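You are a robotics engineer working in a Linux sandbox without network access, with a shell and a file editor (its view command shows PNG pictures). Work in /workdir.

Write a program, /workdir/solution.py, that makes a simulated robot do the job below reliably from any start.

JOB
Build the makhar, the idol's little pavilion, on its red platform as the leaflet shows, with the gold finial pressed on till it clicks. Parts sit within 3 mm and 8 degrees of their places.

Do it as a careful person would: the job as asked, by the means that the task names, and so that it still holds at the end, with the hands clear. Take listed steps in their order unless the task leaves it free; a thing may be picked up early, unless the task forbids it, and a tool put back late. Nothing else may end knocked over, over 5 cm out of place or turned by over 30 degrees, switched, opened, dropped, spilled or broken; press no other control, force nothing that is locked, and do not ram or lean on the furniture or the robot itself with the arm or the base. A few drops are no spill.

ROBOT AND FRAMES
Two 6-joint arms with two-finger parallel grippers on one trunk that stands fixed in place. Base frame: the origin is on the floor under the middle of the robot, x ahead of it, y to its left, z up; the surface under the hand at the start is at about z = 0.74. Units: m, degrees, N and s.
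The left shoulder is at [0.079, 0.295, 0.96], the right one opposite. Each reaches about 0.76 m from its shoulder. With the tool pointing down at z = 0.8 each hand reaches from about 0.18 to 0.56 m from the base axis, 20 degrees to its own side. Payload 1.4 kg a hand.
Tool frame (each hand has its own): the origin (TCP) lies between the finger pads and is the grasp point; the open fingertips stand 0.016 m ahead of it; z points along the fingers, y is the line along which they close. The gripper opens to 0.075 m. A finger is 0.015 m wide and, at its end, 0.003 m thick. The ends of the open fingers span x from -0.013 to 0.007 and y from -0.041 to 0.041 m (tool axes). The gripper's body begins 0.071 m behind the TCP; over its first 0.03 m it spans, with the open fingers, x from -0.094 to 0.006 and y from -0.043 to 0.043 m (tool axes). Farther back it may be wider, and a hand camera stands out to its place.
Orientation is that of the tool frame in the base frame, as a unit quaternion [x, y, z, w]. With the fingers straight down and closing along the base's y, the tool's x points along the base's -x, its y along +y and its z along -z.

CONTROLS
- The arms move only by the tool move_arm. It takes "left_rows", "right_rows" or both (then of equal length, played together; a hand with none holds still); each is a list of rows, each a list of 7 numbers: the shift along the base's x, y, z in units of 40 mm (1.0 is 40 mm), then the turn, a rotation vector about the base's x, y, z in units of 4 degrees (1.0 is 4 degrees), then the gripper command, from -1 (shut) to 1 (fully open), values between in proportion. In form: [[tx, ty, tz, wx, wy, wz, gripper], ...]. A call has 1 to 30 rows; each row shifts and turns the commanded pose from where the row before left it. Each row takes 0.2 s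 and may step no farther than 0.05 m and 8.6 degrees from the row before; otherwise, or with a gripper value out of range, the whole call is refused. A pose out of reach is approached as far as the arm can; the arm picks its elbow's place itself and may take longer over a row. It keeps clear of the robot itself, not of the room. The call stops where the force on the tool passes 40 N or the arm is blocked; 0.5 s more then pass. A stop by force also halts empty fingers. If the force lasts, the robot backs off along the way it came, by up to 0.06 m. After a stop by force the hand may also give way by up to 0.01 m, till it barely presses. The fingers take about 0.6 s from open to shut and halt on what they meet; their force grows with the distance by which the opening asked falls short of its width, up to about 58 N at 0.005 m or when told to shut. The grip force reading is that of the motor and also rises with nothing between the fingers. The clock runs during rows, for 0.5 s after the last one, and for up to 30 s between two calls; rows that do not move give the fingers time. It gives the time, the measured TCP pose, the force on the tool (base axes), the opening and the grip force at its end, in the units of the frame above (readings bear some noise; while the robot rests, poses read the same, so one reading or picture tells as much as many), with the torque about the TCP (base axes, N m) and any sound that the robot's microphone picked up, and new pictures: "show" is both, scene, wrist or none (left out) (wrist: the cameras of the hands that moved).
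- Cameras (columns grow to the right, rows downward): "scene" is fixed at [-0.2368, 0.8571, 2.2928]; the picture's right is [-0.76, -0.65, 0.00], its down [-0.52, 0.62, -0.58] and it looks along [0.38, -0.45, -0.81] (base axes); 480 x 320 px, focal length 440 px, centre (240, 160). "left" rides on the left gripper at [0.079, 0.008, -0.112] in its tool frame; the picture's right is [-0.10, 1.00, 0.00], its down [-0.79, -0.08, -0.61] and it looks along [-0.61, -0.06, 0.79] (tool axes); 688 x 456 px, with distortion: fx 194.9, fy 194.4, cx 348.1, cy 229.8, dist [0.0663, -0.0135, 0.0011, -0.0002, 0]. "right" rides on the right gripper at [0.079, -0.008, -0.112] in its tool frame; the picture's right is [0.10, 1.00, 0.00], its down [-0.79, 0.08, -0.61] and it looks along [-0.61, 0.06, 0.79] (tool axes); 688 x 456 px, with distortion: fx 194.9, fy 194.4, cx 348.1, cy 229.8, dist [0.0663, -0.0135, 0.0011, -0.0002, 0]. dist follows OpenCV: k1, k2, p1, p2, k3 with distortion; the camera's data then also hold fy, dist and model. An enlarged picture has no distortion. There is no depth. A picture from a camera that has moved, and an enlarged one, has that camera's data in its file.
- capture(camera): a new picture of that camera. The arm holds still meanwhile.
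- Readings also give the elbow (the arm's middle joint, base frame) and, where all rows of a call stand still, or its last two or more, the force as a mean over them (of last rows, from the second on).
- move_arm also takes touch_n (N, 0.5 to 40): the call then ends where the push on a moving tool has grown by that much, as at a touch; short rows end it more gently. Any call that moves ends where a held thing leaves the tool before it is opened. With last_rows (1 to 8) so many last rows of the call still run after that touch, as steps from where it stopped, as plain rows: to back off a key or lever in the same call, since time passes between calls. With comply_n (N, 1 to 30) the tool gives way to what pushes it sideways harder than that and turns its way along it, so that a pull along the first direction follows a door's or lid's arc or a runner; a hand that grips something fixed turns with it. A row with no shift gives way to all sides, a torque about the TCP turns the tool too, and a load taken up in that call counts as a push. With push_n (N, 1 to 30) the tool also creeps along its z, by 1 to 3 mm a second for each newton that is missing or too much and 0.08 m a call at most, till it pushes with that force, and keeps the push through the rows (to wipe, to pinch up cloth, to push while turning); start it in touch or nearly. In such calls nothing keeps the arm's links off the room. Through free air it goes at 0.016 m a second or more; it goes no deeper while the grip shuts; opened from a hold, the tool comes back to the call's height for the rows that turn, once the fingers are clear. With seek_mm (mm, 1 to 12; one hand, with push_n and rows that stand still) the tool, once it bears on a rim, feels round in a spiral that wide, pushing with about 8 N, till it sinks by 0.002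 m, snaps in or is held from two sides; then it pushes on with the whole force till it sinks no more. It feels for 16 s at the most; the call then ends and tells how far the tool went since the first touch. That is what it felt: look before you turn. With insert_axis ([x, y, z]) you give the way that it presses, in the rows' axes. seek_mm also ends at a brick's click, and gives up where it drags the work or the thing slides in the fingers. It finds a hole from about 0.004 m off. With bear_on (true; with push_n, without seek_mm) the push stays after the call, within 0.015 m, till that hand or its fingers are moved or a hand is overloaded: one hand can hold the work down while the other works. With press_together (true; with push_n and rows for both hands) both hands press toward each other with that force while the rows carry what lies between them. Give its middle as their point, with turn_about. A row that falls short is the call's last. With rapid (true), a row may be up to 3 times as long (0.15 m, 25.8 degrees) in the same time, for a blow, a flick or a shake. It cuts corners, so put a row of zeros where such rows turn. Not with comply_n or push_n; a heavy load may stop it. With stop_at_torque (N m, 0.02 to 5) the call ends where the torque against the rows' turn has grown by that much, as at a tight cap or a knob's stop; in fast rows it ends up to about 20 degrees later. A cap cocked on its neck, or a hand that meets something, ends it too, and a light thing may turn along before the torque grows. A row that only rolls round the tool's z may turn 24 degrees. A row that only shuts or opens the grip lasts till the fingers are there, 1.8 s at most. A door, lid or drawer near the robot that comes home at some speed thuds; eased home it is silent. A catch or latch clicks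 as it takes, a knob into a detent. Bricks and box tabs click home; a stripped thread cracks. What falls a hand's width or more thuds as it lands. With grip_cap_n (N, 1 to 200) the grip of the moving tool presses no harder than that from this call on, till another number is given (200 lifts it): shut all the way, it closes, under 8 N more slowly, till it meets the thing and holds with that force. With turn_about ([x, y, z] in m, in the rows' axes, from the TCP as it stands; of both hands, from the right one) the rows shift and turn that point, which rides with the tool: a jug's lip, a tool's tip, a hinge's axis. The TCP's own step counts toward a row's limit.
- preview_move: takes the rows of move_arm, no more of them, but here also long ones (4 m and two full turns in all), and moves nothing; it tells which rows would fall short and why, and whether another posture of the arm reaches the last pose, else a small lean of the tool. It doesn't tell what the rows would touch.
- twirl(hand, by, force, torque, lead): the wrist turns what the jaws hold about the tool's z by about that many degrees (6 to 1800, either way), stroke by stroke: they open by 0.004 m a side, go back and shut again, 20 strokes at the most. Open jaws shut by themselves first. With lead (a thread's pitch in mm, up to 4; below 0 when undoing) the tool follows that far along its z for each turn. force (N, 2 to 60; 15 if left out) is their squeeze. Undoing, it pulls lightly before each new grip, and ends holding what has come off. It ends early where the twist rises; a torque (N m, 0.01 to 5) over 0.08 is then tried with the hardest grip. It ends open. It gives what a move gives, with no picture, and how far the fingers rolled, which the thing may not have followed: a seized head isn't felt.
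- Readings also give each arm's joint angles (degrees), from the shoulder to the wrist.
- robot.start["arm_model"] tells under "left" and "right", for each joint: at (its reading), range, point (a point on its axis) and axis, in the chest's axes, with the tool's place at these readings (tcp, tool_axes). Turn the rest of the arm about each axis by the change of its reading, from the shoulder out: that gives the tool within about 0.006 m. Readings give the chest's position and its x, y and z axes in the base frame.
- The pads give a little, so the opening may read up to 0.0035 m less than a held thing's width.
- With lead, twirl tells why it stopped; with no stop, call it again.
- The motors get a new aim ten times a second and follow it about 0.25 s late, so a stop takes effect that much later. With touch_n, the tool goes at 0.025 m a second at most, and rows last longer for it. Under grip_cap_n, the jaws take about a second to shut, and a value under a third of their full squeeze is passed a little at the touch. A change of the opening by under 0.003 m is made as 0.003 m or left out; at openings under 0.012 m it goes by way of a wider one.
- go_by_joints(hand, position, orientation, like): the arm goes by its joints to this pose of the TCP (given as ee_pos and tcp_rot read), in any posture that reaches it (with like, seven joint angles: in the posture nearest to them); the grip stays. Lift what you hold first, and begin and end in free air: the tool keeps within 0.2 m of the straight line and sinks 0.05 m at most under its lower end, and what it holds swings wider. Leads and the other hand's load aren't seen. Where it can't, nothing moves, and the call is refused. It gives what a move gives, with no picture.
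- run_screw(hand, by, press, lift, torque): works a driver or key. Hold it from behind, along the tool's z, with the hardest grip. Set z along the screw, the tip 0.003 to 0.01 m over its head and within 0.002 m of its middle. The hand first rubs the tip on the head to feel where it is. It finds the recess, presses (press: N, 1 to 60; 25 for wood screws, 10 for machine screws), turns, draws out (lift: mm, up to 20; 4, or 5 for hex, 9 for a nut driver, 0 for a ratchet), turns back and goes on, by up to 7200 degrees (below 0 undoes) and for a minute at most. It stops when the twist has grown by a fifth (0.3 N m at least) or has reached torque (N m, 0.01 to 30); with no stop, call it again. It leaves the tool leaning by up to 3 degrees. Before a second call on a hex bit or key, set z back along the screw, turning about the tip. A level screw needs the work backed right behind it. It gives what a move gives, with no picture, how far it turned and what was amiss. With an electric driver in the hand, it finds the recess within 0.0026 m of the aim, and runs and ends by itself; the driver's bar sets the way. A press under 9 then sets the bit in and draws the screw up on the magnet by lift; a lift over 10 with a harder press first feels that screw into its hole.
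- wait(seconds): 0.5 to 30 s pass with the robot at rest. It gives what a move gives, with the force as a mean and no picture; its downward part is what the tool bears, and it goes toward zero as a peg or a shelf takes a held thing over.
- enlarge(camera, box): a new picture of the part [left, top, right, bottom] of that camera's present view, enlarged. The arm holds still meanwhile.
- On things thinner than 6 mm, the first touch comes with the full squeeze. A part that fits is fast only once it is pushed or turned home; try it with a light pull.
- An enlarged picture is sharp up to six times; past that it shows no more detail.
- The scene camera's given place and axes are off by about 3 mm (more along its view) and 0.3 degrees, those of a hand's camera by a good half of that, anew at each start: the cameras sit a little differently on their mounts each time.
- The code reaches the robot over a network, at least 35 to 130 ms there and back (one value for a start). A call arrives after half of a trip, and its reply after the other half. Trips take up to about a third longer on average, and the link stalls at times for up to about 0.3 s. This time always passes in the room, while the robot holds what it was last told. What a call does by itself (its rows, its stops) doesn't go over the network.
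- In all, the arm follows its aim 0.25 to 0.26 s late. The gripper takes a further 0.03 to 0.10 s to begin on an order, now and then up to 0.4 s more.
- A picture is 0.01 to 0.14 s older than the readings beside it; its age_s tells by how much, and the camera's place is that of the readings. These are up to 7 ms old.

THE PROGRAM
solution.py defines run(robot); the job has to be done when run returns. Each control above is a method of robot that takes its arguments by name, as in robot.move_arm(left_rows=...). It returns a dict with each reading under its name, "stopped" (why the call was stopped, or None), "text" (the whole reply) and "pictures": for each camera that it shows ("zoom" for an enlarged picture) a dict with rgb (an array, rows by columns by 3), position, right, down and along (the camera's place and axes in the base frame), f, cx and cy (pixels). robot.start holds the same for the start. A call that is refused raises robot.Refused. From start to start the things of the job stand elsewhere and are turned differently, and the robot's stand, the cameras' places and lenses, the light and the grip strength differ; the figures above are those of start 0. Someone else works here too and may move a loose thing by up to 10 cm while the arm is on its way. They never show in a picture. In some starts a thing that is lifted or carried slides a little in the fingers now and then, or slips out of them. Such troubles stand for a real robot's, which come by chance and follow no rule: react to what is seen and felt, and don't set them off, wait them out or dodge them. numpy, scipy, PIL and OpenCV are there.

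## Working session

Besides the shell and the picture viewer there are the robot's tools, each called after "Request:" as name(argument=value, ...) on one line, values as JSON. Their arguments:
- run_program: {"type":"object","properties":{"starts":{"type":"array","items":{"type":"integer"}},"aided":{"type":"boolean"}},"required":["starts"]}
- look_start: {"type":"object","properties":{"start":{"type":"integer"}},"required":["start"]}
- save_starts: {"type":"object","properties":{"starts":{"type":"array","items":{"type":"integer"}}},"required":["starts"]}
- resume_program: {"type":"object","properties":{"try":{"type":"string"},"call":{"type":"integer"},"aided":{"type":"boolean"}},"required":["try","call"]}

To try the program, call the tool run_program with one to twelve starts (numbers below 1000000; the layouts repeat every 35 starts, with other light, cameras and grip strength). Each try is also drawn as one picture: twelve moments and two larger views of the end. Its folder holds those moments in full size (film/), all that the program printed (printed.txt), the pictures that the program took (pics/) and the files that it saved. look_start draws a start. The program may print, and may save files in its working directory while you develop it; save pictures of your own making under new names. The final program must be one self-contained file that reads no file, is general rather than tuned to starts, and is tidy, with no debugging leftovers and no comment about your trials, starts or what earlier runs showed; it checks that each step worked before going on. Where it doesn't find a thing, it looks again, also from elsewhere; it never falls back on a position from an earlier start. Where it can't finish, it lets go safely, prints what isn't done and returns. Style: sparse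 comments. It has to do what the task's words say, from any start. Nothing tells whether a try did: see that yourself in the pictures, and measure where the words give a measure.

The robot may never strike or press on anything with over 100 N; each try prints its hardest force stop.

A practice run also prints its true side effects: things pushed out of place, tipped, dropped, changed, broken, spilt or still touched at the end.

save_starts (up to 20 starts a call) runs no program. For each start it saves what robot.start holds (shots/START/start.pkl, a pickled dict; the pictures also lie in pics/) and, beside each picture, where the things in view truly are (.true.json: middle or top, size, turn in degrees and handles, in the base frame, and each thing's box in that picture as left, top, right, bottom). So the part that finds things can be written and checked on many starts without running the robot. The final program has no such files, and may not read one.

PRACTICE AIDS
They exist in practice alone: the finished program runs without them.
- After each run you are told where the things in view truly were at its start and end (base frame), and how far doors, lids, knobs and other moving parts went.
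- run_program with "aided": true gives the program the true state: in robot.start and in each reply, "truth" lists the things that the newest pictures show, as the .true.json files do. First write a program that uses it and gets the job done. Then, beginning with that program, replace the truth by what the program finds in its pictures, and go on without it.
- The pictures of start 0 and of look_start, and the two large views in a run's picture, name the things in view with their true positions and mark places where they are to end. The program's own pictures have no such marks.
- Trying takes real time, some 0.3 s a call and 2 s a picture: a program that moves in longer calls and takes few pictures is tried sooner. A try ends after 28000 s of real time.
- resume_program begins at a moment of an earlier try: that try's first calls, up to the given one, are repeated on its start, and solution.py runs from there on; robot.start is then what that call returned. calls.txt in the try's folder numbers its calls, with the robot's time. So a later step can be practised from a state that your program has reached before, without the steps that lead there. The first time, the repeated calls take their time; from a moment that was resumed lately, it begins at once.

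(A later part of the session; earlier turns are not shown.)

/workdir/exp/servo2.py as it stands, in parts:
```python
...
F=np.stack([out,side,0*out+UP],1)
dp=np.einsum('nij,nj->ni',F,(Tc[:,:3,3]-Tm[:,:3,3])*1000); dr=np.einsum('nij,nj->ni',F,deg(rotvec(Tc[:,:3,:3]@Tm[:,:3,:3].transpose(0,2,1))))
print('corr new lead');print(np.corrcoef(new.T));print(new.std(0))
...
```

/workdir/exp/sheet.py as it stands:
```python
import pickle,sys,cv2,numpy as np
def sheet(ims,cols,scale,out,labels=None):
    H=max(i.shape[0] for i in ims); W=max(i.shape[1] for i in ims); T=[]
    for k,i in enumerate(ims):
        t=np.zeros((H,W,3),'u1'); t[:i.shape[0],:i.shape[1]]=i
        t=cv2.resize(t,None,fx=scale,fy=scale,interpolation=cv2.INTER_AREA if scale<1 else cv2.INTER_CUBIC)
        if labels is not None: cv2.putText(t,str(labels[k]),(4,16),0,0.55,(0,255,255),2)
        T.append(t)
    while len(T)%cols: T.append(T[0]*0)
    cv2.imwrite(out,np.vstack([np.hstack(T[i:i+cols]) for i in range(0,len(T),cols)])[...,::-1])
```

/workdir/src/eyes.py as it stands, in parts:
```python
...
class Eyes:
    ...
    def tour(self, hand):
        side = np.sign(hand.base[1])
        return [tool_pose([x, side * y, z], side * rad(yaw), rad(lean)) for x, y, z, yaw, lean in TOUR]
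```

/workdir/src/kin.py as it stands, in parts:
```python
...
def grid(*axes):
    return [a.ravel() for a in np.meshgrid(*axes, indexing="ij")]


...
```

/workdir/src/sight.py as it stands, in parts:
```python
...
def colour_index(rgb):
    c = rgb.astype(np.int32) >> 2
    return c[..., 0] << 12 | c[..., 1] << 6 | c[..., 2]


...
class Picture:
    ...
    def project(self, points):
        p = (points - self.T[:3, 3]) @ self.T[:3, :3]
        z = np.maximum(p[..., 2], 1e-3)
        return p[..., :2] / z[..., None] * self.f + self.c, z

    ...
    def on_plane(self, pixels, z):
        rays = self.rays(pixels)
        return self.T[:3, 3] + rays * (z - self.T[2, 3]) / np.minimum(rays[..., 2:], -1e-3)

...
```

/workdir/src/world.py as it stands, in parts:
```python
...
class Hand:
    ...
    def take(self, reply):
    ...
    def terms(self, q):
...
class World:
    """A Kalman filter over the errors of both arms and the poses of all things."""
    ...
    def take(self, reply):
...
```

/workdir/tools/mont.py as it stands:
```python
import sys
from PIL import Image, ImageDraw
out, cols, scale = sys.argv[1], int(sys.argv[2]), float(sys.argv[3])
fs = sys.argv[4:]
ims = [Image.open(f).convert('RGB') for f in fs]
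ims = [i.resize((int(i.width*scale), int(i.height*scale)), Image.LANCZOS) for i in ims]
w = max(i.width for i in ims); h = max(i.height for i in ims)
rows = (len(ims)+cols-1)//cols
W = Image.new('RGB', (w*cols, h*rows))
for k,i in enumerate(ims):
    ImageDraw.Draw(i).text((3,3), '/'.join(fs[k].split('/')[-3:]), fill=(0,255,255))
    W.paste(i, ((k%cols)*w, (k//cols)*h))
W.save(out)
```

```bash
cd /workdir; cat > exp/servo3.py <<'E'
import sys; sys.path.insert(0,'src')
from kin import *
import glob
from scipy.optimize import least_squares
np.set_printoptions(precision=2,suppress=True,linewidth=170)
P=[]
for f in sorted(glob.glob('runs/012_*/out.txt')):
    for l in open(f):
        w=l.split()
        if w[0]=='STEP': P.append(np.array(w[2:],float).reshape(5,6))
P=np.array(P)
q,lead,ahead,d,ach=P.transpose(1,0,2)
u=ahead+d   # command relative to old position
new=u-ach
for j in range(6):
    for s in(1,-1):
        k=(s*d[:,j]>0.25)&(s*lead[:,j]>0.1)
        if k.sum()>8: print(j+1,s,k.sum(),np.polyfit(lead[k,j],new[k,j],1),np.corrcoef(lead[k,j],new[k,j])[0,1].round(2))
for j in range(6):
    print('joint',j+1)
    e=np.r_[-9,-2,-1.4,-1.1,-.9,-.7,-.5,-.35,-.2,0,.2,.35,.5,.7,.9,1.1,1.4,2,9]
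    print(' '.join('%.2f:%.2f(%.2f)'%(u[k,j].mean(),ach[k,j].mean(),(ach[k,j]-np.polyval(np.polyfit(u[k,j],ach[k,j],1),u[k,j])).std()) for k in [(u[:,j]>a)&(u[:,j]<=b) for a,b in zip(e,e[1:])] if k.sum()>5))
N=new.reshape(12,4,11,6);D=d.reshape(12,4,11,6)
for j,s in((1,1),(1,-1),(2,1),(3,-1)):
    M=np.where(s*D[...,j]>0.15,N[...,j],np.nan); print(j+1,s); print(np.nanmean(M,2).T)
E
python3 exp/servo3.py 2>/dev/null
```

```text
1 1 13 [ 0.95 -0.08] 0.71
1 -1 31 [ 0.55 -0.11] 0.51
2 1 117 [0.71 0.17] 0.57
2 -1 28 [ 0.68 -0.37] 0.63
3 1 240 [0.34 0.36] 0.32
3 -1 16 [-0.52 -1.04] -0.36
4 1 16 [0.5  0.27] 0.31
4 -1 256 [ 0.4 -0.4] 0.37
5 1 45 [0.42 0.34] 0.4
5 -1 35 [ 0.36 -0.36] 0.38
6 1 27 [-0.3  0.5] -0.32
6 -1 36 [ 0.49 -0.22] 0.49
joint 1
-0.99:-0.72(0.12) -0.79:-0.51(0.10) -0.57:-0.23(0.12) -0.41:-0.12(0.13) -0.27:-0.10(0.10) -0.12:-0.02(0.09) 0.13:0.03(0.09) 0.27:0.11(0.09) 0.40:0.20(0.12) 0.56:0.33(0.14) 0.81:0.62(0.11)
joint 2
-1.57:-0.46(0.18) -1.21:-0.24(0.17) -0.97:-0.13(0.13) -0.79:-0.07(0.12) -0.61:-0.03(0.09) -0.43:-0.00(0.05) 0.43:0.05(0.09) 0.61:0.15(0.13) 0.80:0.24(0.18) 1.00:0.42(0.18) 1.26:0.67(0.23) 1.57:0.95(0.23) 2.46:1.77(0.21)
joint 3
-1.20:-0.57(0.35) -0.99:-0.47(0.38) -0.78:-0.14(0.18) -0.60:-0.11(0.15) -0.44:-0.11(0.16) 0.44:0.03(0.10) 0.61:0.19(0.14) 0.80:0.30(0.24) 1.00:0.42(0.27) 1.25:0.77(0.30) 1.63:1.09(0.28) 3.65:3.06(0.32)
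joint 4
-3.72:-3.03(0.30) -1.68:-1.06(0.31) -1.25:-0.77(0.26) -1.00:-0.43(0.27) -0.79:-0.33(0.27) -0.61:-0.19(0.16) -0.45:-0.08(0.17) 0.28:0.07(0.05) 0.43:0.17(0.18) 0.61:0.21(0.17) 0.80:0.35(0.30) 1.00:0.51(0.25) 1.23:0.50(0.31)
joint 5
-1.64:-0.94(0.09) -1.21:-0.64(0.11) -0.99:-0.40(0.19) -0.79:-0.29(0.19) -0.59:-0.21(0.15) -0.42:-0.11(0.14) -0.29:-0.06(0.11) -0.16:0.01(0.08) 0.15:-0.08(0.08) 0.30:0.04(0.11) 0.42:0.08(0.13) 0.59:0.13(0.14) 0.81:0.25(0.20) 1.01:0.48(0.26) 1.25:0.60(0.18) 1.63:0.88(0.15)
joint 6
-1.27:-0.69(0.19) -0.99:-0.52(0.19) -0.78:-0.34(0.17) -0.58:-0.22(0.16) -0.43:-0.13(0.14) -0.28:-0.04(0.10) -0.15:-0.02(0.10) 0.13:0.01(0.10) 0.28:0.05(0.13) 0.43:0.16(0.14) 0.58:0.31(0.15) 0.79:0.31(0.13) 1.17:0.86(0.13)
2 1
[[ nan 0.4  0.46 0.47 0.43 0.49 0.5  0.44 0.65 0.82 0.6  0.68]
 [0.56 0.54 0.7  0.55 0.69 0.39 0.52 0.62 0.55 0.74 0.74 0.99]
 [0.48 0.57 0.6  0.67 0.45 0.59  nan 0.42 0.47 0.6  0.52 0.8 ]
 [0.68 0.36 0.72 0.5  0.46 0.7  0.35 0.12 0.5   nan 0.6  0.67]]
2 -1
[[-0.99   nan   nan -0.71 -0.75 -0.83 -0.45   nan -0.58 -0.54   nan   nan]
 [-1.01 -0.75 -0.9  -0.57 -1.08 -0.87 -0.75 -1.04 -0.55 -0.63   nan -0.62]
 [-0.91 -0.59 -0.54 -0.4    nan -0.57 -0.85 -0.87 -0.79 -0.54 -0.46 -0.7 ]
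 [-0.93   nan -0.79 -1.08 -0.77 -1.09 -0.83 -0.44 -0.45 -0.81 -0.86 -0.69]]
3 1
[[0.66 0.53 0.62 0.52 0.63 0.71 0.55 0.63 0.56 0.16 0.36 0.48]
 [0.56 0.35 0.43 0.49 0.57 0.98 0.78 0.42 0.53 0.45 0.5  0.19]
 [0.54 0.5  0.58 0.5  0.36 0.56 0.58 0.6  0.81 0.29 0.43 0.39]
 [0.9  0.64 0.31 0.64 0.35 0.57 0.84 0.61 0.61 0.39 0.42 0.31]]
4 -1
[[-0.56 -0.6  -0.75 -0.61 -0.69 -0.65 -0.7  -0.86 -0.56 -0.22 -0.45 -0.77]
 [-0.45 -0.53 -0.55 -0.51 -0.53 -1.02 -0.8  -0.48 -0.74 -0.43 -0.8  -0.61]
 [-0.53 -0.54 -0.6  -0.37 -0.33 -0.71 -0.57 -0.66 -0.92 -0.37 -0.57 -0.75]
 [-0.77 -0.69 -0.5  -0.64 -0.48 -0.68 -0.76 -0.62 -0.84 -0.36 -0.59 -0.63]]
```

```bash
cd /workdir; cat > exp/servo4.py <<'E'
import sys; sys.path.insert(0,'src')
from world import *
import glob
from scipy.optimize import least_squares
np.set_printoptions(precision=2,suppress=True,linewidth=170)
P=[]
for f in sorted(glob.glob('runs/012_*/out.txt')):
    for l in open(f):
        w=l.split()
        if w[0]=='STEP': P.append(np.array(w[2:],float).reshape(5,6))
P=np.array(P)
q,lead,ahead,d,ach=P.transpose(1,0,2)
u=ahead+d
h=World().hands['left']
J=np.array([h.terms(rad(a))[:,6:12] for a in q+ach]); Ji=np.linalg.inv(J)
def soft(x,lo,hi,s): return s*np.logaddexp(0,(x-hi)/s)-s*np.logaddexp(0,(lo-x)/s)
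def model(p):
    A=Ji@(np.repeat(p[:2],3)[:,None]*J); x=np.zeros_like(u)
    for _ in range(40):
        aim=u+np.einsum('nij,nj->ni',A,u-x)
        x=x+(soft(aim,p[2:8],p[8:14],np.abs(p[14:20])+.01)-x)/(1+abs(p[0]))
    return x
def show(x,name):
    e=np.einsum('nij,nj->ni',J,rad(ach-x)); print(name,(ach-x).std(0),e[:,:3].std(0)*1000,deg(e[:,3:].std(0))); 
show(d,'now')
p0=np.r_[0,0,-.2,-.85,-.5,-.6,-.35,-.3,.1,.5,.5,.4,.35,.2,[.1]*6]
r=least_squares(lambda p:((model(np.r_[0,0,p])-ach)/[.1,.17,.29,.29,.16,.16]).ravel(),p0[2:]); print(r.x); show(model(np.r_[0,0,r.x]),'plain')
r=least_squares(lambda p:((model(p)-ach)/[.1,.17,.29,.29,.16,.16]).ravel(),p0); print(r.x); x=model(r.x); show(x,'outer')
e=np.einsum('nij,nj->ni',J,rad(ach-x)).reshape(-1,11,6)
for k in(1,2,3): print('autocorr',k,[np.corrcoef(e[:,k:,j].ravel(),e[:,:-k,j].ravel())[0,1].round(2) for j in range(6)])
print('per start', (e.reshape(12,-1,6)[...,:3].std(1)*1000).T)
print(np.corrcoef((ach-x).T))
E
python3 exp/servo4.py
```

```text
now [0.1  0.17 0.29 0.29 0.16 0.16] [0.83 0.62 1.35] [0.15 0.23 0.15]
[-0.34 -1.11 -0.64 -0.68 -0.62 -0.47  0.27  0.64  0.55  0.72  0.7   0.37  0.15  0.23  0.17  0.41  0.27  0.19]
plain [0.11 0.16 0.27 0.28 0.15 0.14] [0.71 0.62 1.11] [0.14 0.2  0.14]
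[ 2.4   2.29 -1.25 -3.76 -2.31 -2.4  -2.23 -1.61  1.03  2.27  1.92  2.59  2.5   1.3   0.34  0.53  0.39  0.8   0.63  0.38]
outer [0.11 0.16 0.27 0.28 0.15 0.14] [0.7  0.63 1.11] [0.14 0.2  0.14]
autocorr 1 [np.float64(0.22), np.float64(0.14), np.float64(0.22), np.float64(0.08), np.float64(0.18), np.float64(-0.03)]
autocorr 2 [np.float64(0.25), np.float64(0.23), np.float64(0.14), np.float64(0.05), np.float64(0.09), np.float64(0.23)]
autocorr 3 [np.float64(0.1), np.float64(0.24), np.float64(-0.04), np.float64(-0.01), np.float64(-0.03), np.float64(0.05)]
per start [[0.82 0.52 0.75 0.65 0.49 0.73 0.83 0.45 0.62 0.46 0.54 0.58]
 [0.62 0.59 0.74 0.61 0.52 0.65 0.58 0.51 0.55 0.62 0.52 0.49]
 [1.49 0.8  0.87 1.32 0.88 1.1  1.17 1.08 1.03 0.93 0.99 0.92]]
[[ 1.    0.05 -0.06  0.03 -0.55  0.32]
 [ 0.05  1.   -0.5   0.34 -0.02  0.11]
 [-0.06 -0.5   1.   -0.8   0.06 -0.1 ]
 [ 0.03  0.34 -0.8   1.   -0.06  0.14]
 [-0.55 -0.02  0.06 -0.06  1.   -0.33]
 [ 0.32  0.11 -0.1   0.14 -0.33  1.  ]]
```

```bash
cd /workdir
ls runs/012_start6/pics | head -5; ls runs/012_start6/pics | wc -l; python3 tools/mont.py /tmp/a.png 3 0.85 $(for k in 1 8 15 22 29 36 43 50 57 64 71 78; do printf "runs/012_start6/pics/%03d_zoom.png " $k; done)
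```

```text
000_left.json
000_left.png
000_right.json
000_right.png
000_scene.json
174Traceback (most recent call last):
  File "/workdir/tools/mont.py", line 5, in <module>
    ims = [Image.open(f).convert('RGB') for f in fs]
           ~~~~~~~~~~^^^
    fp = builtins.open(filename, "rb")
FileNotFoundError: [Errno 2] No such file or directory: 'runs/012_start6/pics/001_zoom.png'
```

View /tmp/a.png

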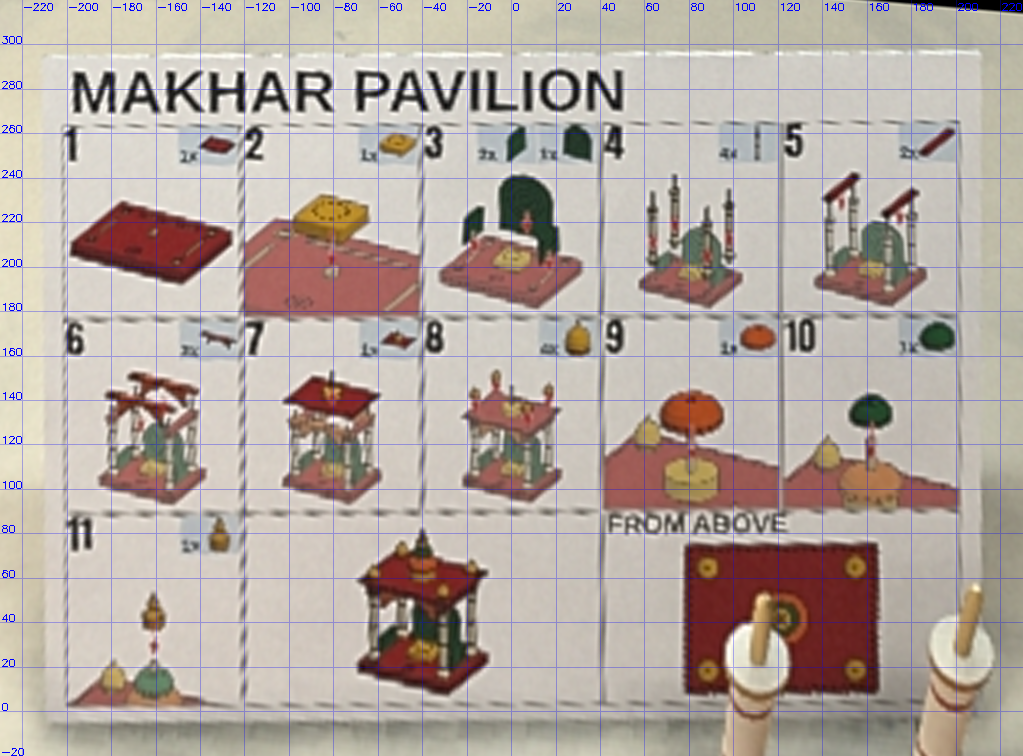

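```bash
cd /workdir; ls runs/012_start6/pics | sed -n '6,14p;170,174p'; cat tools/mont.py; cat exp/draw.py exp/simple.py; ls shots/6 shots/6/pics
```

```text
000_scene.png
004_zoom.json
004_zoom.png
005_zoom.json
005_zoom.png
006_zoom.json
006_zoom.png
007_zoom.json
007_zoom.png
103_zoom.png
104_zoom.json
104_zoom.png
105_zoom.json
105_zoom.png
import sys
from PIL import Image, ImageDraw
out, cols, scale = sys.argv[1], int(sys.argv[2]), float(sys.argv[3])
fs = sys.argv[4:]
ims = [Image.open(f).convert('RGB') for f in fs]
ims = [i.resize((int(i.width*scale), int(i.height*scale)), Image.LANCZOS) for i in ims]
w = max(i.width for i in ims); h = max(i.height for i in ims)
rows = (len(ims)+cols-1)//cols
W = Image.new('RGB', (w*cols, h*rows))
for k,i in enumerate(ims):
    ImageDraw.Draw(i).text((3,3), '/'.join(fs[k].split('/')[-3:]), fill=(0,255,255))
    W.paste(i, ((k%cols)*w, (k//cols)*h))
W.save(out)
import sys; sys.path.insert(0,'/workdir/exp'); sys.path.insert(0,'/workdir/src')
import os; os.environ['OPENBLAS_NUM_THREADS']='1'
from sheet import *
from world import *
np.set_printoptions(precision=2,suppress=True,linewidth=170)
def overlay(pic,fits,mag=1,im=None):
    im=pic.rgb.copy() if im is None else im
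    for f in fits:
        if not hasattr(f,'detail'): continue
        (P,u,n,i,o),place,score,gap,match,b=f.detail
        k=np.argmax(score*np.exp(-0.5*(gap/2.5)**2),1); g=gap[np.arange(len(u)),k]; at=u+n*(place-gap)[:,:1]
        for a,nn,gg,m in zip(at,n,g,match):
            c=(0,255,0) if m>0.5 else (0,0,255)
            cv2.circle(im,tuple(np.rint(a*16).astype(int)),16,c,-1,cv2.LINE_AA,4)
            if mag>1: cv2.line(im,tuple(np.rint(a*16).astype(int)),tuple(np.rint((a+nn*gg*mag)*16).astype(int)),c,1,cv2.LINE_AA,4)
        cv2.putText(im,'%.2f'%f.quality,tuple(np.clip(u.mean(0),20,pic.size-40).astype(int)),0,0.5,(255,255,255),2)
    return im
import sys, pickle
sys.path.insert(0,'/workdir/src')
from kin import *
class Sim:
    def __init__(s, robot):
        s.robot=robot; s.r=robot.start
        s.cmd={h:s.meas(h) for h in HANDS}; s.g={h:1.0 for h in HANDS}; s.shots=[]; s.log=[]
    def meas(s,h):
        return pose(s.r[h+'_ee_pos'], Rotation.from_quat(s.r[h+'_tcp_rot']).as_matrix())
    def send(s,h,Ts,**k):
        rows=[]
        for T in Ts:
            c=s.cmd[h]
            rows.append([float(v) for v in (*((T[:3,3]-c[:3,3])/0.04),*(deg(rotvec(T[:3,:3]@c[:3,:3].T))/4),s.g[h])]); s.cmd[h]=T
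        for i in range(0,len(rows),30):
            s.r=s.robot.move_arm(**{h+'_rows':rows[i:i+30]},**k)
            if s.r['stopped']:
                print('STOP',s.r['stopped']); s.cmd[h]=s.meas(h); break
        s.log.append((h,s.cmd[h],{k:v for k,v in s.r.items() if k not in('pictures',)}))
        return s.r
    def goj(s,h,T):
        a=joints(BASE[h],s.cmd[h]); b=joints(BASE[h],T)
        if not ((b>LOW)&(b<HIGH)).all():
            print('unreachable',T[:3,3],deg(b).round()); return False
        n=1
        while True:
            Ts=[forward(BASE[h],a+(b-a)*i/n) for i in range(n+1)]
            if all(np.linalg.norm(A[:3,3]-B[:3,3])<0.035 and np.linalg.norm(rotvec(A[:3,:3]@B[:3,:3].T))<rad(8) for A,B in zip(Ts,Ts[1:])): break
            n+=1
        s.send(h,Ts[1:]+[Ts[-1]]*2); return True
    def gol(s,h,T,step=0.02,**k):
        A=s.cmd[h]; w=rotvec(T[:3,:3]@A[:3,:3].T); d=T[:3,3]-A[:3,3]
        n=int(max(1,np.ceil(np.linalg.norm(d)/step),np.ceil(np.linalg.norm(w)/rad(6))))
        return s.send(h,[pose(A[:3,3]+d*i/n,rotation(w*i/n)@A[:3,:3]) for i in range(1,n+1)],**k)
    def grip(s,h,w,**k):
        s.g[h]=float(np.clip(w/0.075*2-1,-1,1)); return s.send(h,[s.cmd[h]],**k)
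    def cam(s,c):
        p=s.robot.start['pictures'][c]
        C=pose(p['position'],np.stack([p['right'],p['down'],p['along']],1))
        if c!='scene':
            st=s.robot.start
            C=s.meas(c)@inv(pose(st[c+'_ee_pos'],Rotation.from_quat(st[c+'_tcp_rot']).as_matrix()))@C
        return C,p
    def look(s,c,P,radius,tag=''):
        C,p=s.cam(c); H,W=p['rgb'].shape[:2]
        X=apply(inv(C),P)
        if X[2]<0.02: return
        x=X[:2]/X[2]; r2=x@x; k=1+p['dist'][0]*r2+p['dist'][1]*r2*r2 if 'dist' in p else 1
        u=p['f']*x*k+[p['cx'],p['cy']]
        if not(0<u[0]<W and 0<u[1]<H): return
        hh=min(max(p['f']*radius/X[2],H/12),H/2); hw=hh*W/H
        u=np.clip(u,[hw,hh],[W-hw,H-hh])
        return s.box(c,[u[0]-hw,u[1]-hh,u[0]+hw,u[1]+hh],tag)
    def box(s,c,b,tag=''):
        r=s.robot.enlarge(camera=c,box=[int(round(v)) for v in b])
        s.shots.append(dict(cam=c,tag=tag,pic=r['pictures']['zoom'],truth=r.get('truth'),r={k:v for k,v in s.r.items() if k not in('pictures','text','truth')}))
        return r['pictures']['zoom']
    def save(s):
        pickle.dump(s.shots,open('shots.pkl','wb')); pickle.dump(s.log,open('log.pkl','wb'))
    def truth(s,name):
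        return [t for t in s.robot.start['truth'] if t['name']==name]
shots/6:
pics
start.pkl

shots/6/pics:
000_left.json
000_left.png
000_left.true.json
000_right.json
000_right.png
000_right.true.json
000_scene.json
000_scene.png
000_scene.true.json
```

```bash
cd /workdir; python3 tools/mont.py /tmp/a.png 3 0.85 $(ls runs/012_start6/pics/*_zoom.png | awk 'NR%7==1')
```

```text
(no output)
```

View /tmp/a.png

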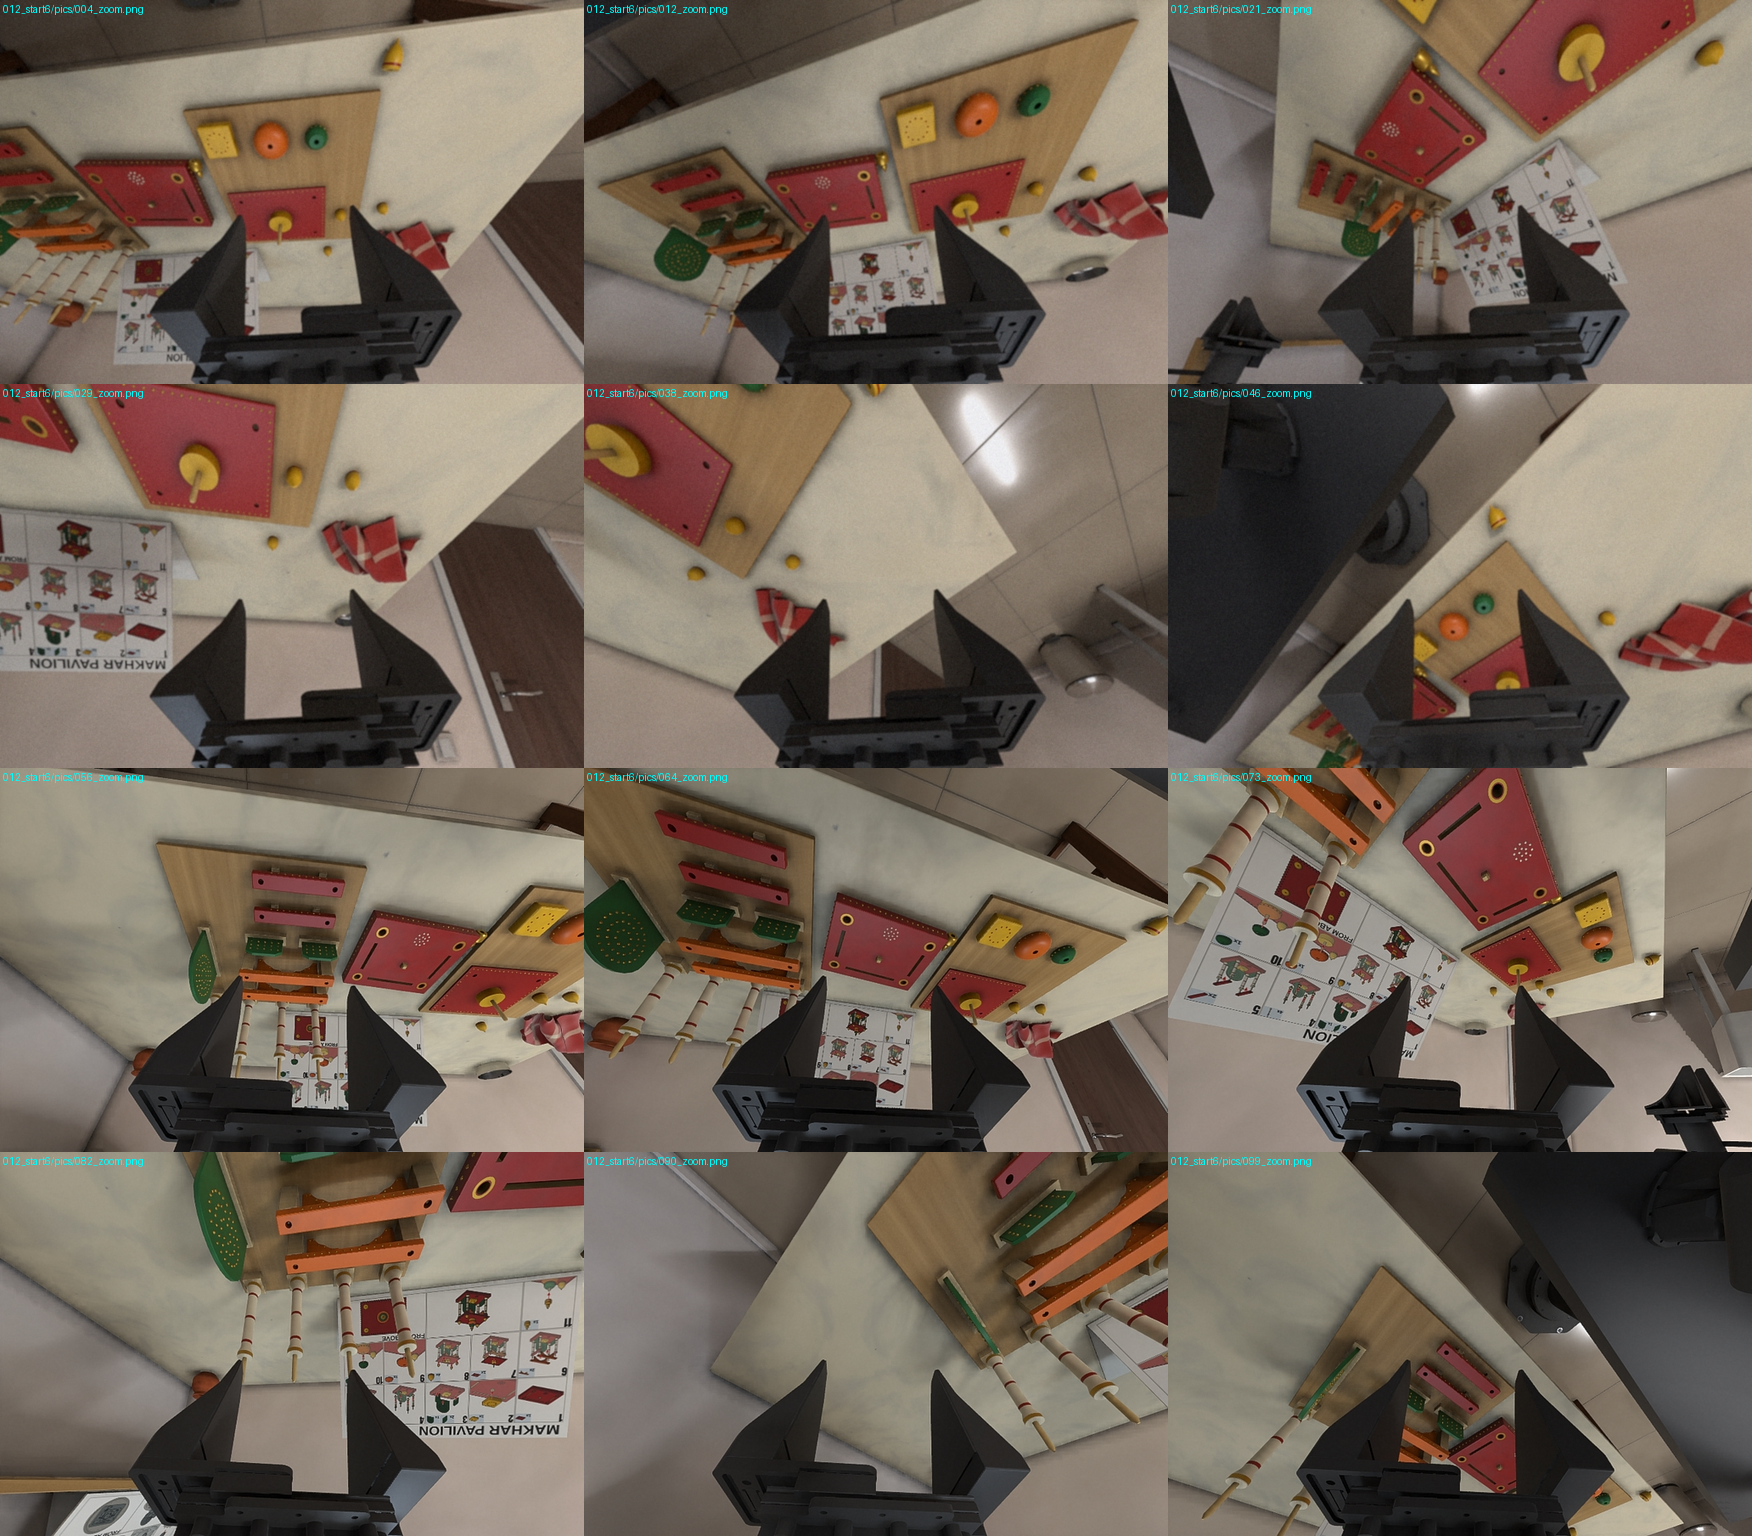

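```bash
cd /workdir; cat exp/sheet.py; cat > exp/tourlib.py <<'E'
import sys; sys.path.insert(0,'/workdir/exp')
from draw import *
import pickle,glob
def load(st,run='012'):
    start,rec=pickle.load(open(f'/workdir/runs/{run}_start{st}/tour.pkl','rb'))
    fs=sorted(glob.glob(f'/workdir/runs/{run}_start{st}/pics/*_zoom.png'))
    for _,_,pics in rec:
        for p in pics: p['file']=fs[p['n']-1]
    return start,rec
def rgb(p): return cv2.imread(p['file'])[:,:,::-1].copy()
STARTS=[0,5,6,9,10,12,15,19,20,25,31,32]
E
cat > /tmp/t.py <<'E'
import sys; sys.path.insert(0,'/workdir/exp')
from tourlib import *
ims=[]
for st in STARTS:
    _,rec=load(st); im=rgb(rec[1][2][0])[20:330]; p=PAINTS[:,colour_index(im)]
    m=np.zeros_like(im)
    for k,c in((WOOD,(70,60,50)),(GOLD,(0,200,255)),(YELLOW,(255,255,0)),(ORANGE,(255,128,0)),(RED,(255,0,60)),(GREEN,(0,255,0))): m[p[k]>.5]=c
    m[(p[RED]>.5)&(p[ORANGE]>.5)]=(255,0,255)
    ims.append(cv2.resize(np.hstack([im,m]),None,fx=.65,fy=.65,interpolation=cv2.INTER_AREA))
cv2.imwrite('/tmp/a.png',np.vstack([np.hstack(ims[k:k+2]) for k in range(0,12,2)])[:,:,::-1])
E
python3 /tmp/t.py
```

```text
import pickle,sys,cv2,numpy as np
def sheet(ims,cols,scale,out,labels=None):
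    H=max(i.shape[0] for i in ims); W=max(i.shape[1] for i in ims); T=[]
    for k,i in enumerate(ims):
        t=np.zeros((H,W,3),'u1'); t[:i.shape[0],:i.shape[1]]=i
        t=cv2.resize(t,None,fx=scale,fy=scale,interpolation=cv2.INTER_AREA if scale<1 else cv2.INTER_CUBIC)
        if labels is not None: cv2.putText(t,str(labels[k]),(4,16),0,0.55,(0,255,255),2)
        T.append(t)
    while len(T)%cols: T.append(T[0]*0)
    cv2.imwrite(out,np.vstack([np.hstack(T[i:i+cols]) for i in range(0,len(T),cols)])[...,::-1])
```

View /tmp/a.png

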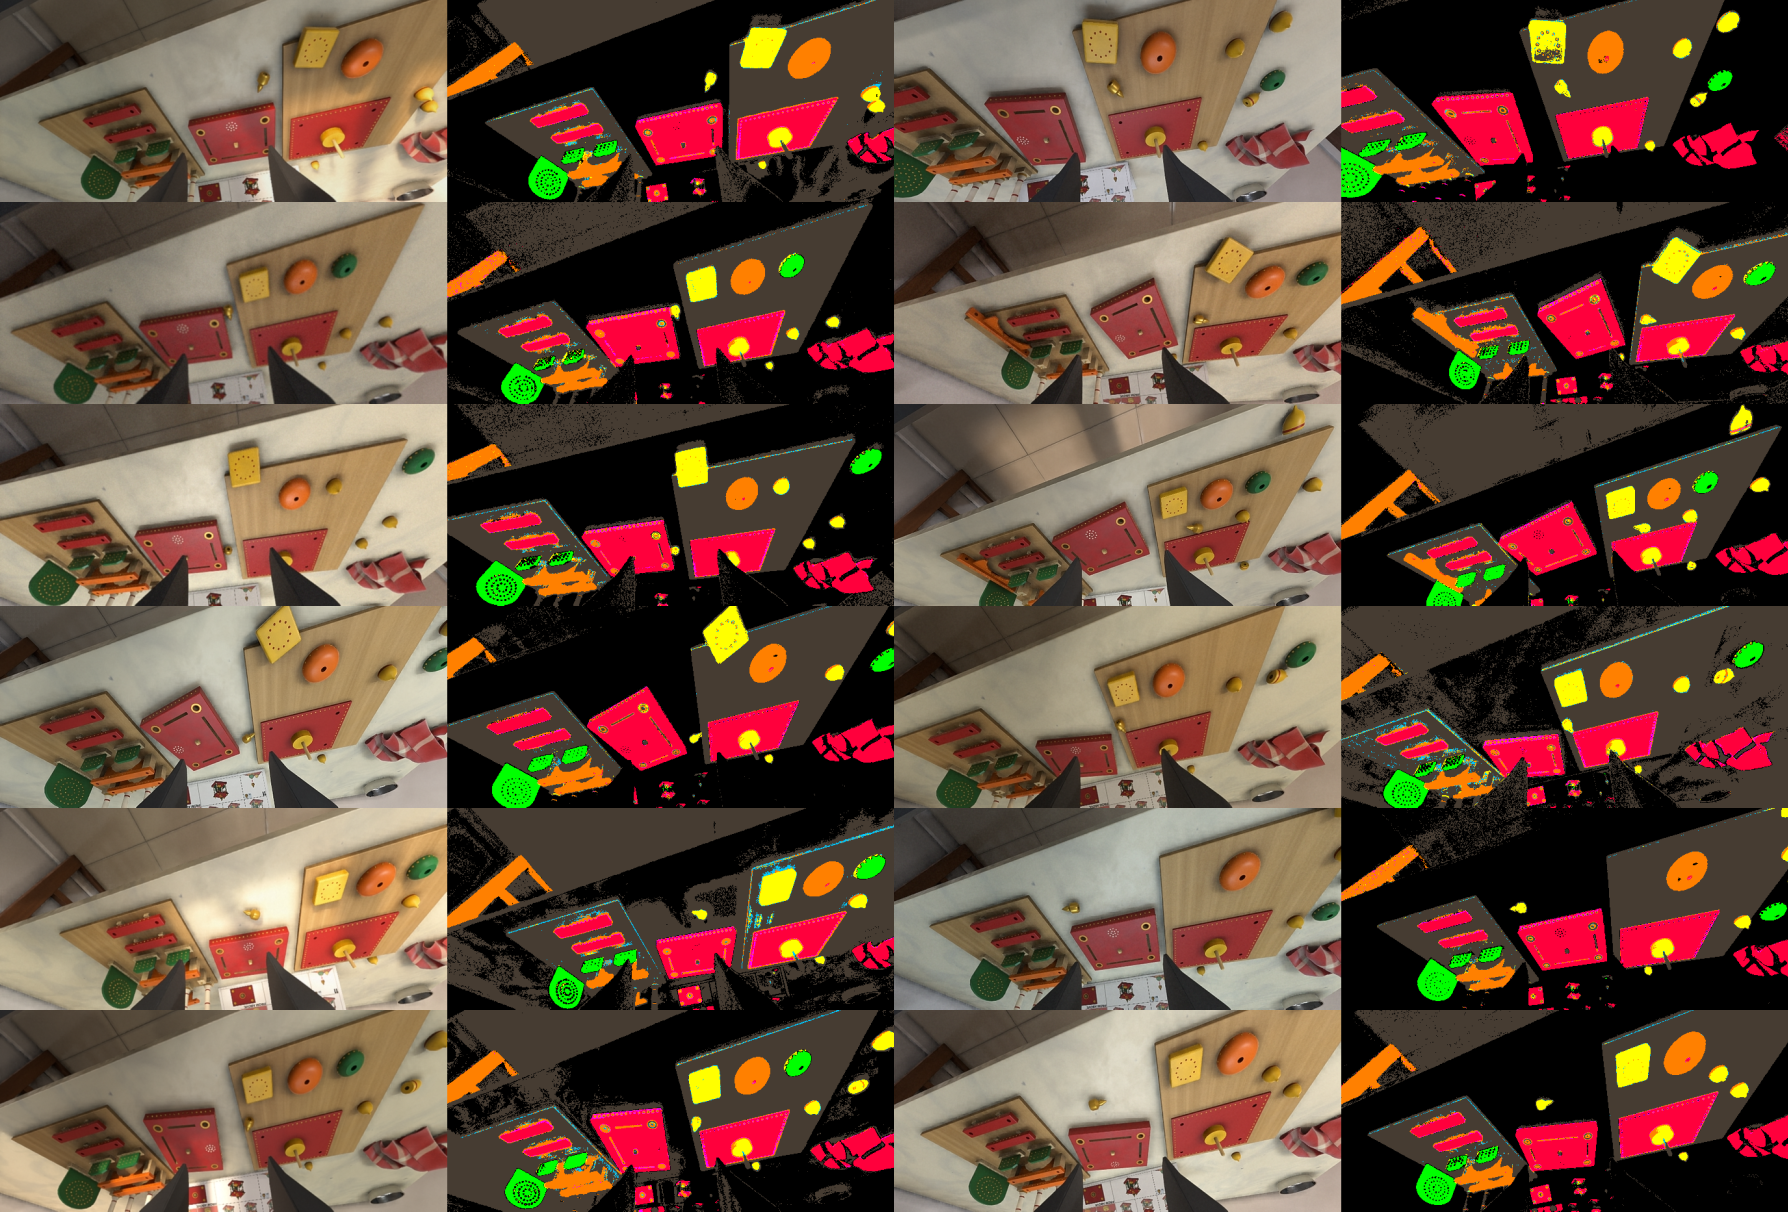

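```bash
cd /workdir; cat > /tmp/t.py <<'E'
import sys; sys.path.insert(0,'/workdir/exp')
from tourlib import *
for st in STARTS:
    start,rec=load(st); out=[]
    for k in (0,1,2,3,6,7,8,9):
        p=rec[k][2][0]; pic=Picture({**p,'rgb':rgb(p)})
        u=np.stack(grid(np.arange(0,688,4),np.arange(0,260,4)),1); P=pic.on_plane(u,TABLE)
        u=u[(P[:,0]>.3)&(P[:,0]<.72)&(abs(P[:,1])<.65)]; c=pic.rgb[u[:,1],u[:,0]].astype(float)
        c=c[(c.max(1)<245)&(c.min(1)>0.62*c.max(1))]; c=c[c[:,2]>0.6*np.percentile(c[:,2],90)]
        m=np.median(c/c[:,1:2],0); out.append('%.2f %.2f %3d'%(m[0],m[2],np.median(c[:,1])))
    print('%2d'%st,' | '.join(out))
E
python3 /tmp/t.py; python3 -c "
import json;d=json.load(open('/workdir/shots/6/pics/000_scene.true.json'));print(json.dumps(d)[:900])"
```

```text
 0 1.06 0.88 178 | 1.04 0.89 147 | 1.05 0.89 156 | 1.07 0.87 186 | 1.01 0.89 131 | 1.01 0.89 145 | 1.03 0.91 143 | 1.01 0.90 133
 5 1.04 0.93 179 | 1.03 0.93 171 | 1.02 0.94 170 | 1.03 0.94 171 | 0.93 0.98 168 | 0.93 0.99 154 | 0.92 1.00 182 | 0.92 0.99 185
 6 1.06 0.88 173 | 1.06 0.88 155 | 1.06 0.89 142 | 1.06 0.89 167 | 1.04 0.89 150 | 1.04 0.89 143 | 1.03 0.90 149 | 1.03 0.89 150
 9 1.08 0.87 193 | 1.08 0.88 168 | 1.07 0.88 169 | 1.07 0.88 181 | 1.06 0.89 150 | 1.06 0.89 152 | 1.06 0.89 155 | 1.06 0.89 144
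10 1.06 0.87 202 | 1.06 0.87 203 | 1.05 0.88 173 | 1.05 0.88 220 | 1.03 0.89 191 | 1.03 0.90 191 | 1.03 0.90 189 | 1.03 0.90 193
12 1.05 0.89 182 | 1.04 0.89 165 | 1.04 0.89 151 | 1.04 0.89 187 | 1.08 0.87 156 | 1.08 0.87 155 | 1.08 0.88 159 | 1.08 0.86 172
15 1.01 0.90 196 | 1.01 0.91 189 | 1.01 0.91 180 | 1.01 0.91 200 | 0.99 0.91 152 | 0.99 0.91 168 | 0.98 0.92 155 | 0.98 0.91 160
19 1.07 0.82 190 | 1.07 0.83 168 | 1.06 0.83 154 | 1.07 0.83 193 | 1.03 0.85 140 | 1.03 0.86 162 | 1.03 0.86 162 | 1.02 0.86 137
20 1.07 0.86 193 | 1.07 0.86 191 | 1.08 0.85 177 | 1.07 0.85 219 | 1.06 0.84 179 | 1.06 0.84 167 | 1.07 0.85 196 | 1.06 0.84 199
25 0.99 0.92 198 | 0.98 0.93 165 | 0.98 0.93 178 | 0.98 0.93 178 | 0.97 0.91 141 | 0.97 0.92 160 | 0.97 0.92 150 | 0.97 0.91 154
31 1.05 0.85 161 | 1.06 0.85 156 | 1.07 0.85 142 | 1.05 0.85 170 | 1.08 0.84 165 | 1.06 0.87 134 | 1.06 0.88 124 | 1.09 0.83 172
32 1.04 0.89 211 | 1.03 0.90 195 | 1.03 0.90 186 | 1.04 0.89 212 | 1.04 0.88 163 | 1.04 0.88 169 | 1.04 0.88 167 | 1.04 0.88 180
{"time_s": 0.0, "things": [{"name": "red platform", "centre": [0.46, -0.045, 0.759], "size": [0.204, 0.16, 0.038], "yaw": -95.0, "tilt": 0, "foot_top_z": [0.74, 0.778], "box": [226, 137, 296, 211]}, {"name": "yellow seat", "centre": [0.353, 0.14, 0.761], "size": [0.052, 0.052, 0.018], "yaw": -90.0, "tilt": 0, "foot_top_z": [0.752, 0.77], "box": [197, 155, 208, 166]}, {"name": "green back panel", "centre": [0.483, -0.435, 0.812], "size": [0.108, 0.006, 0.12], "yaw": 0.0, "tilt": 0, "foot_top_z": [0.752, 0.872], "box": [348, 230, 377, 260]}, {"name": "green railing", "centre": [0.438, -0.225, 0.779], "size": [0.064, 0.006, 0.054], "yaw": -90.0, "tilt": 0, "foot_top_z": [0.752, 0.806]}, {"name": "green railing", "centre": [0.438, -0.325, 0.779], "size": [0.064,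 0.006, 0.054], "yaw": -90.0, "tilt": 0, "foot_top_z": [0.752, 0.806], "box": [315, 224, 334, 241]}, {"name": "cream pillar", "centr
```

```bash
cd /workdir; cat > /tmp/t.py <<'E'
import sys; sys.path.insert(0,'/workdir/exp')
from tourlib import *
ims=[];lab=[]
for st in STARTS:
    start,rec=load(st); W=World()
    for ks in (range(0,6),range(6,12)):
        acc=[]
        for k in ks:
            name,r,pics=rec[k]; W.take(r); h=W.hands[name]; p=pics[5]; pic=Picture({**p,'rgb':rgb(p)}); pic.T=inv(h.read)@pic.read
            Yy,Z=np.meshgrid(np.arange(-60,60,.25),np.arange(26,-24,-.25))
            u,_=pic.project(np.stack([0*Yy+4,Yy,Z],-1)*MM)
            acc.append(cv2.remap(pic.rgb,u.astype('f4'),None,cv2.INTER_CUBIC))
        im=np.max(acc,0); 
        for y in(-37.5,37.5): cv2.drawMarker(im,(int((y+60)*4),40),(255,0,0),0,8)
        ims.append(im);lab.append(f'{st}{name[0]}')
        if st<6: print(pic.T.round(4).tolist(),pic.f)
sheet(ims,4,1,'/tmp/a.png',lab)
E
python3 /tmp/t.py
```

```text
[[-0.1009, -0.7854, -0.6107, 0.0797], [0.9949, -0.0804, -0.0609, 0.0071], [-0.0012, -0.6138, 0.7895, -0.1126], [0.0, 0.0, 0.0, 1.0]] 495.1
[[0.0983, -0.7865, -0.6097, 0.0788], [0.9952, 0.0778, 0.06, -0.0078], [0.0003, -0.6126, 0.7904, -0.1113], [0.0, 0.0, 0.0, 1.0]] 495.1
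[[-0.103, -0.7865, -0.609, 0.0781], [0.9947, -0.0814, -0.063, 0.0071], [-0.0, -0.6122, 0.7907, -0.1122], [0.0, 0.0, 0.0, 1.0]] 495.1
[[0.0994, -0.7881, -0.6075, 0.0791], [0.9951, 0.079, 0.0603, -0.0074], [0.0005, -0.6105, 0.792, -0.1116], [0.0, 0.0, 0.0, 1.0]] 495.1
```

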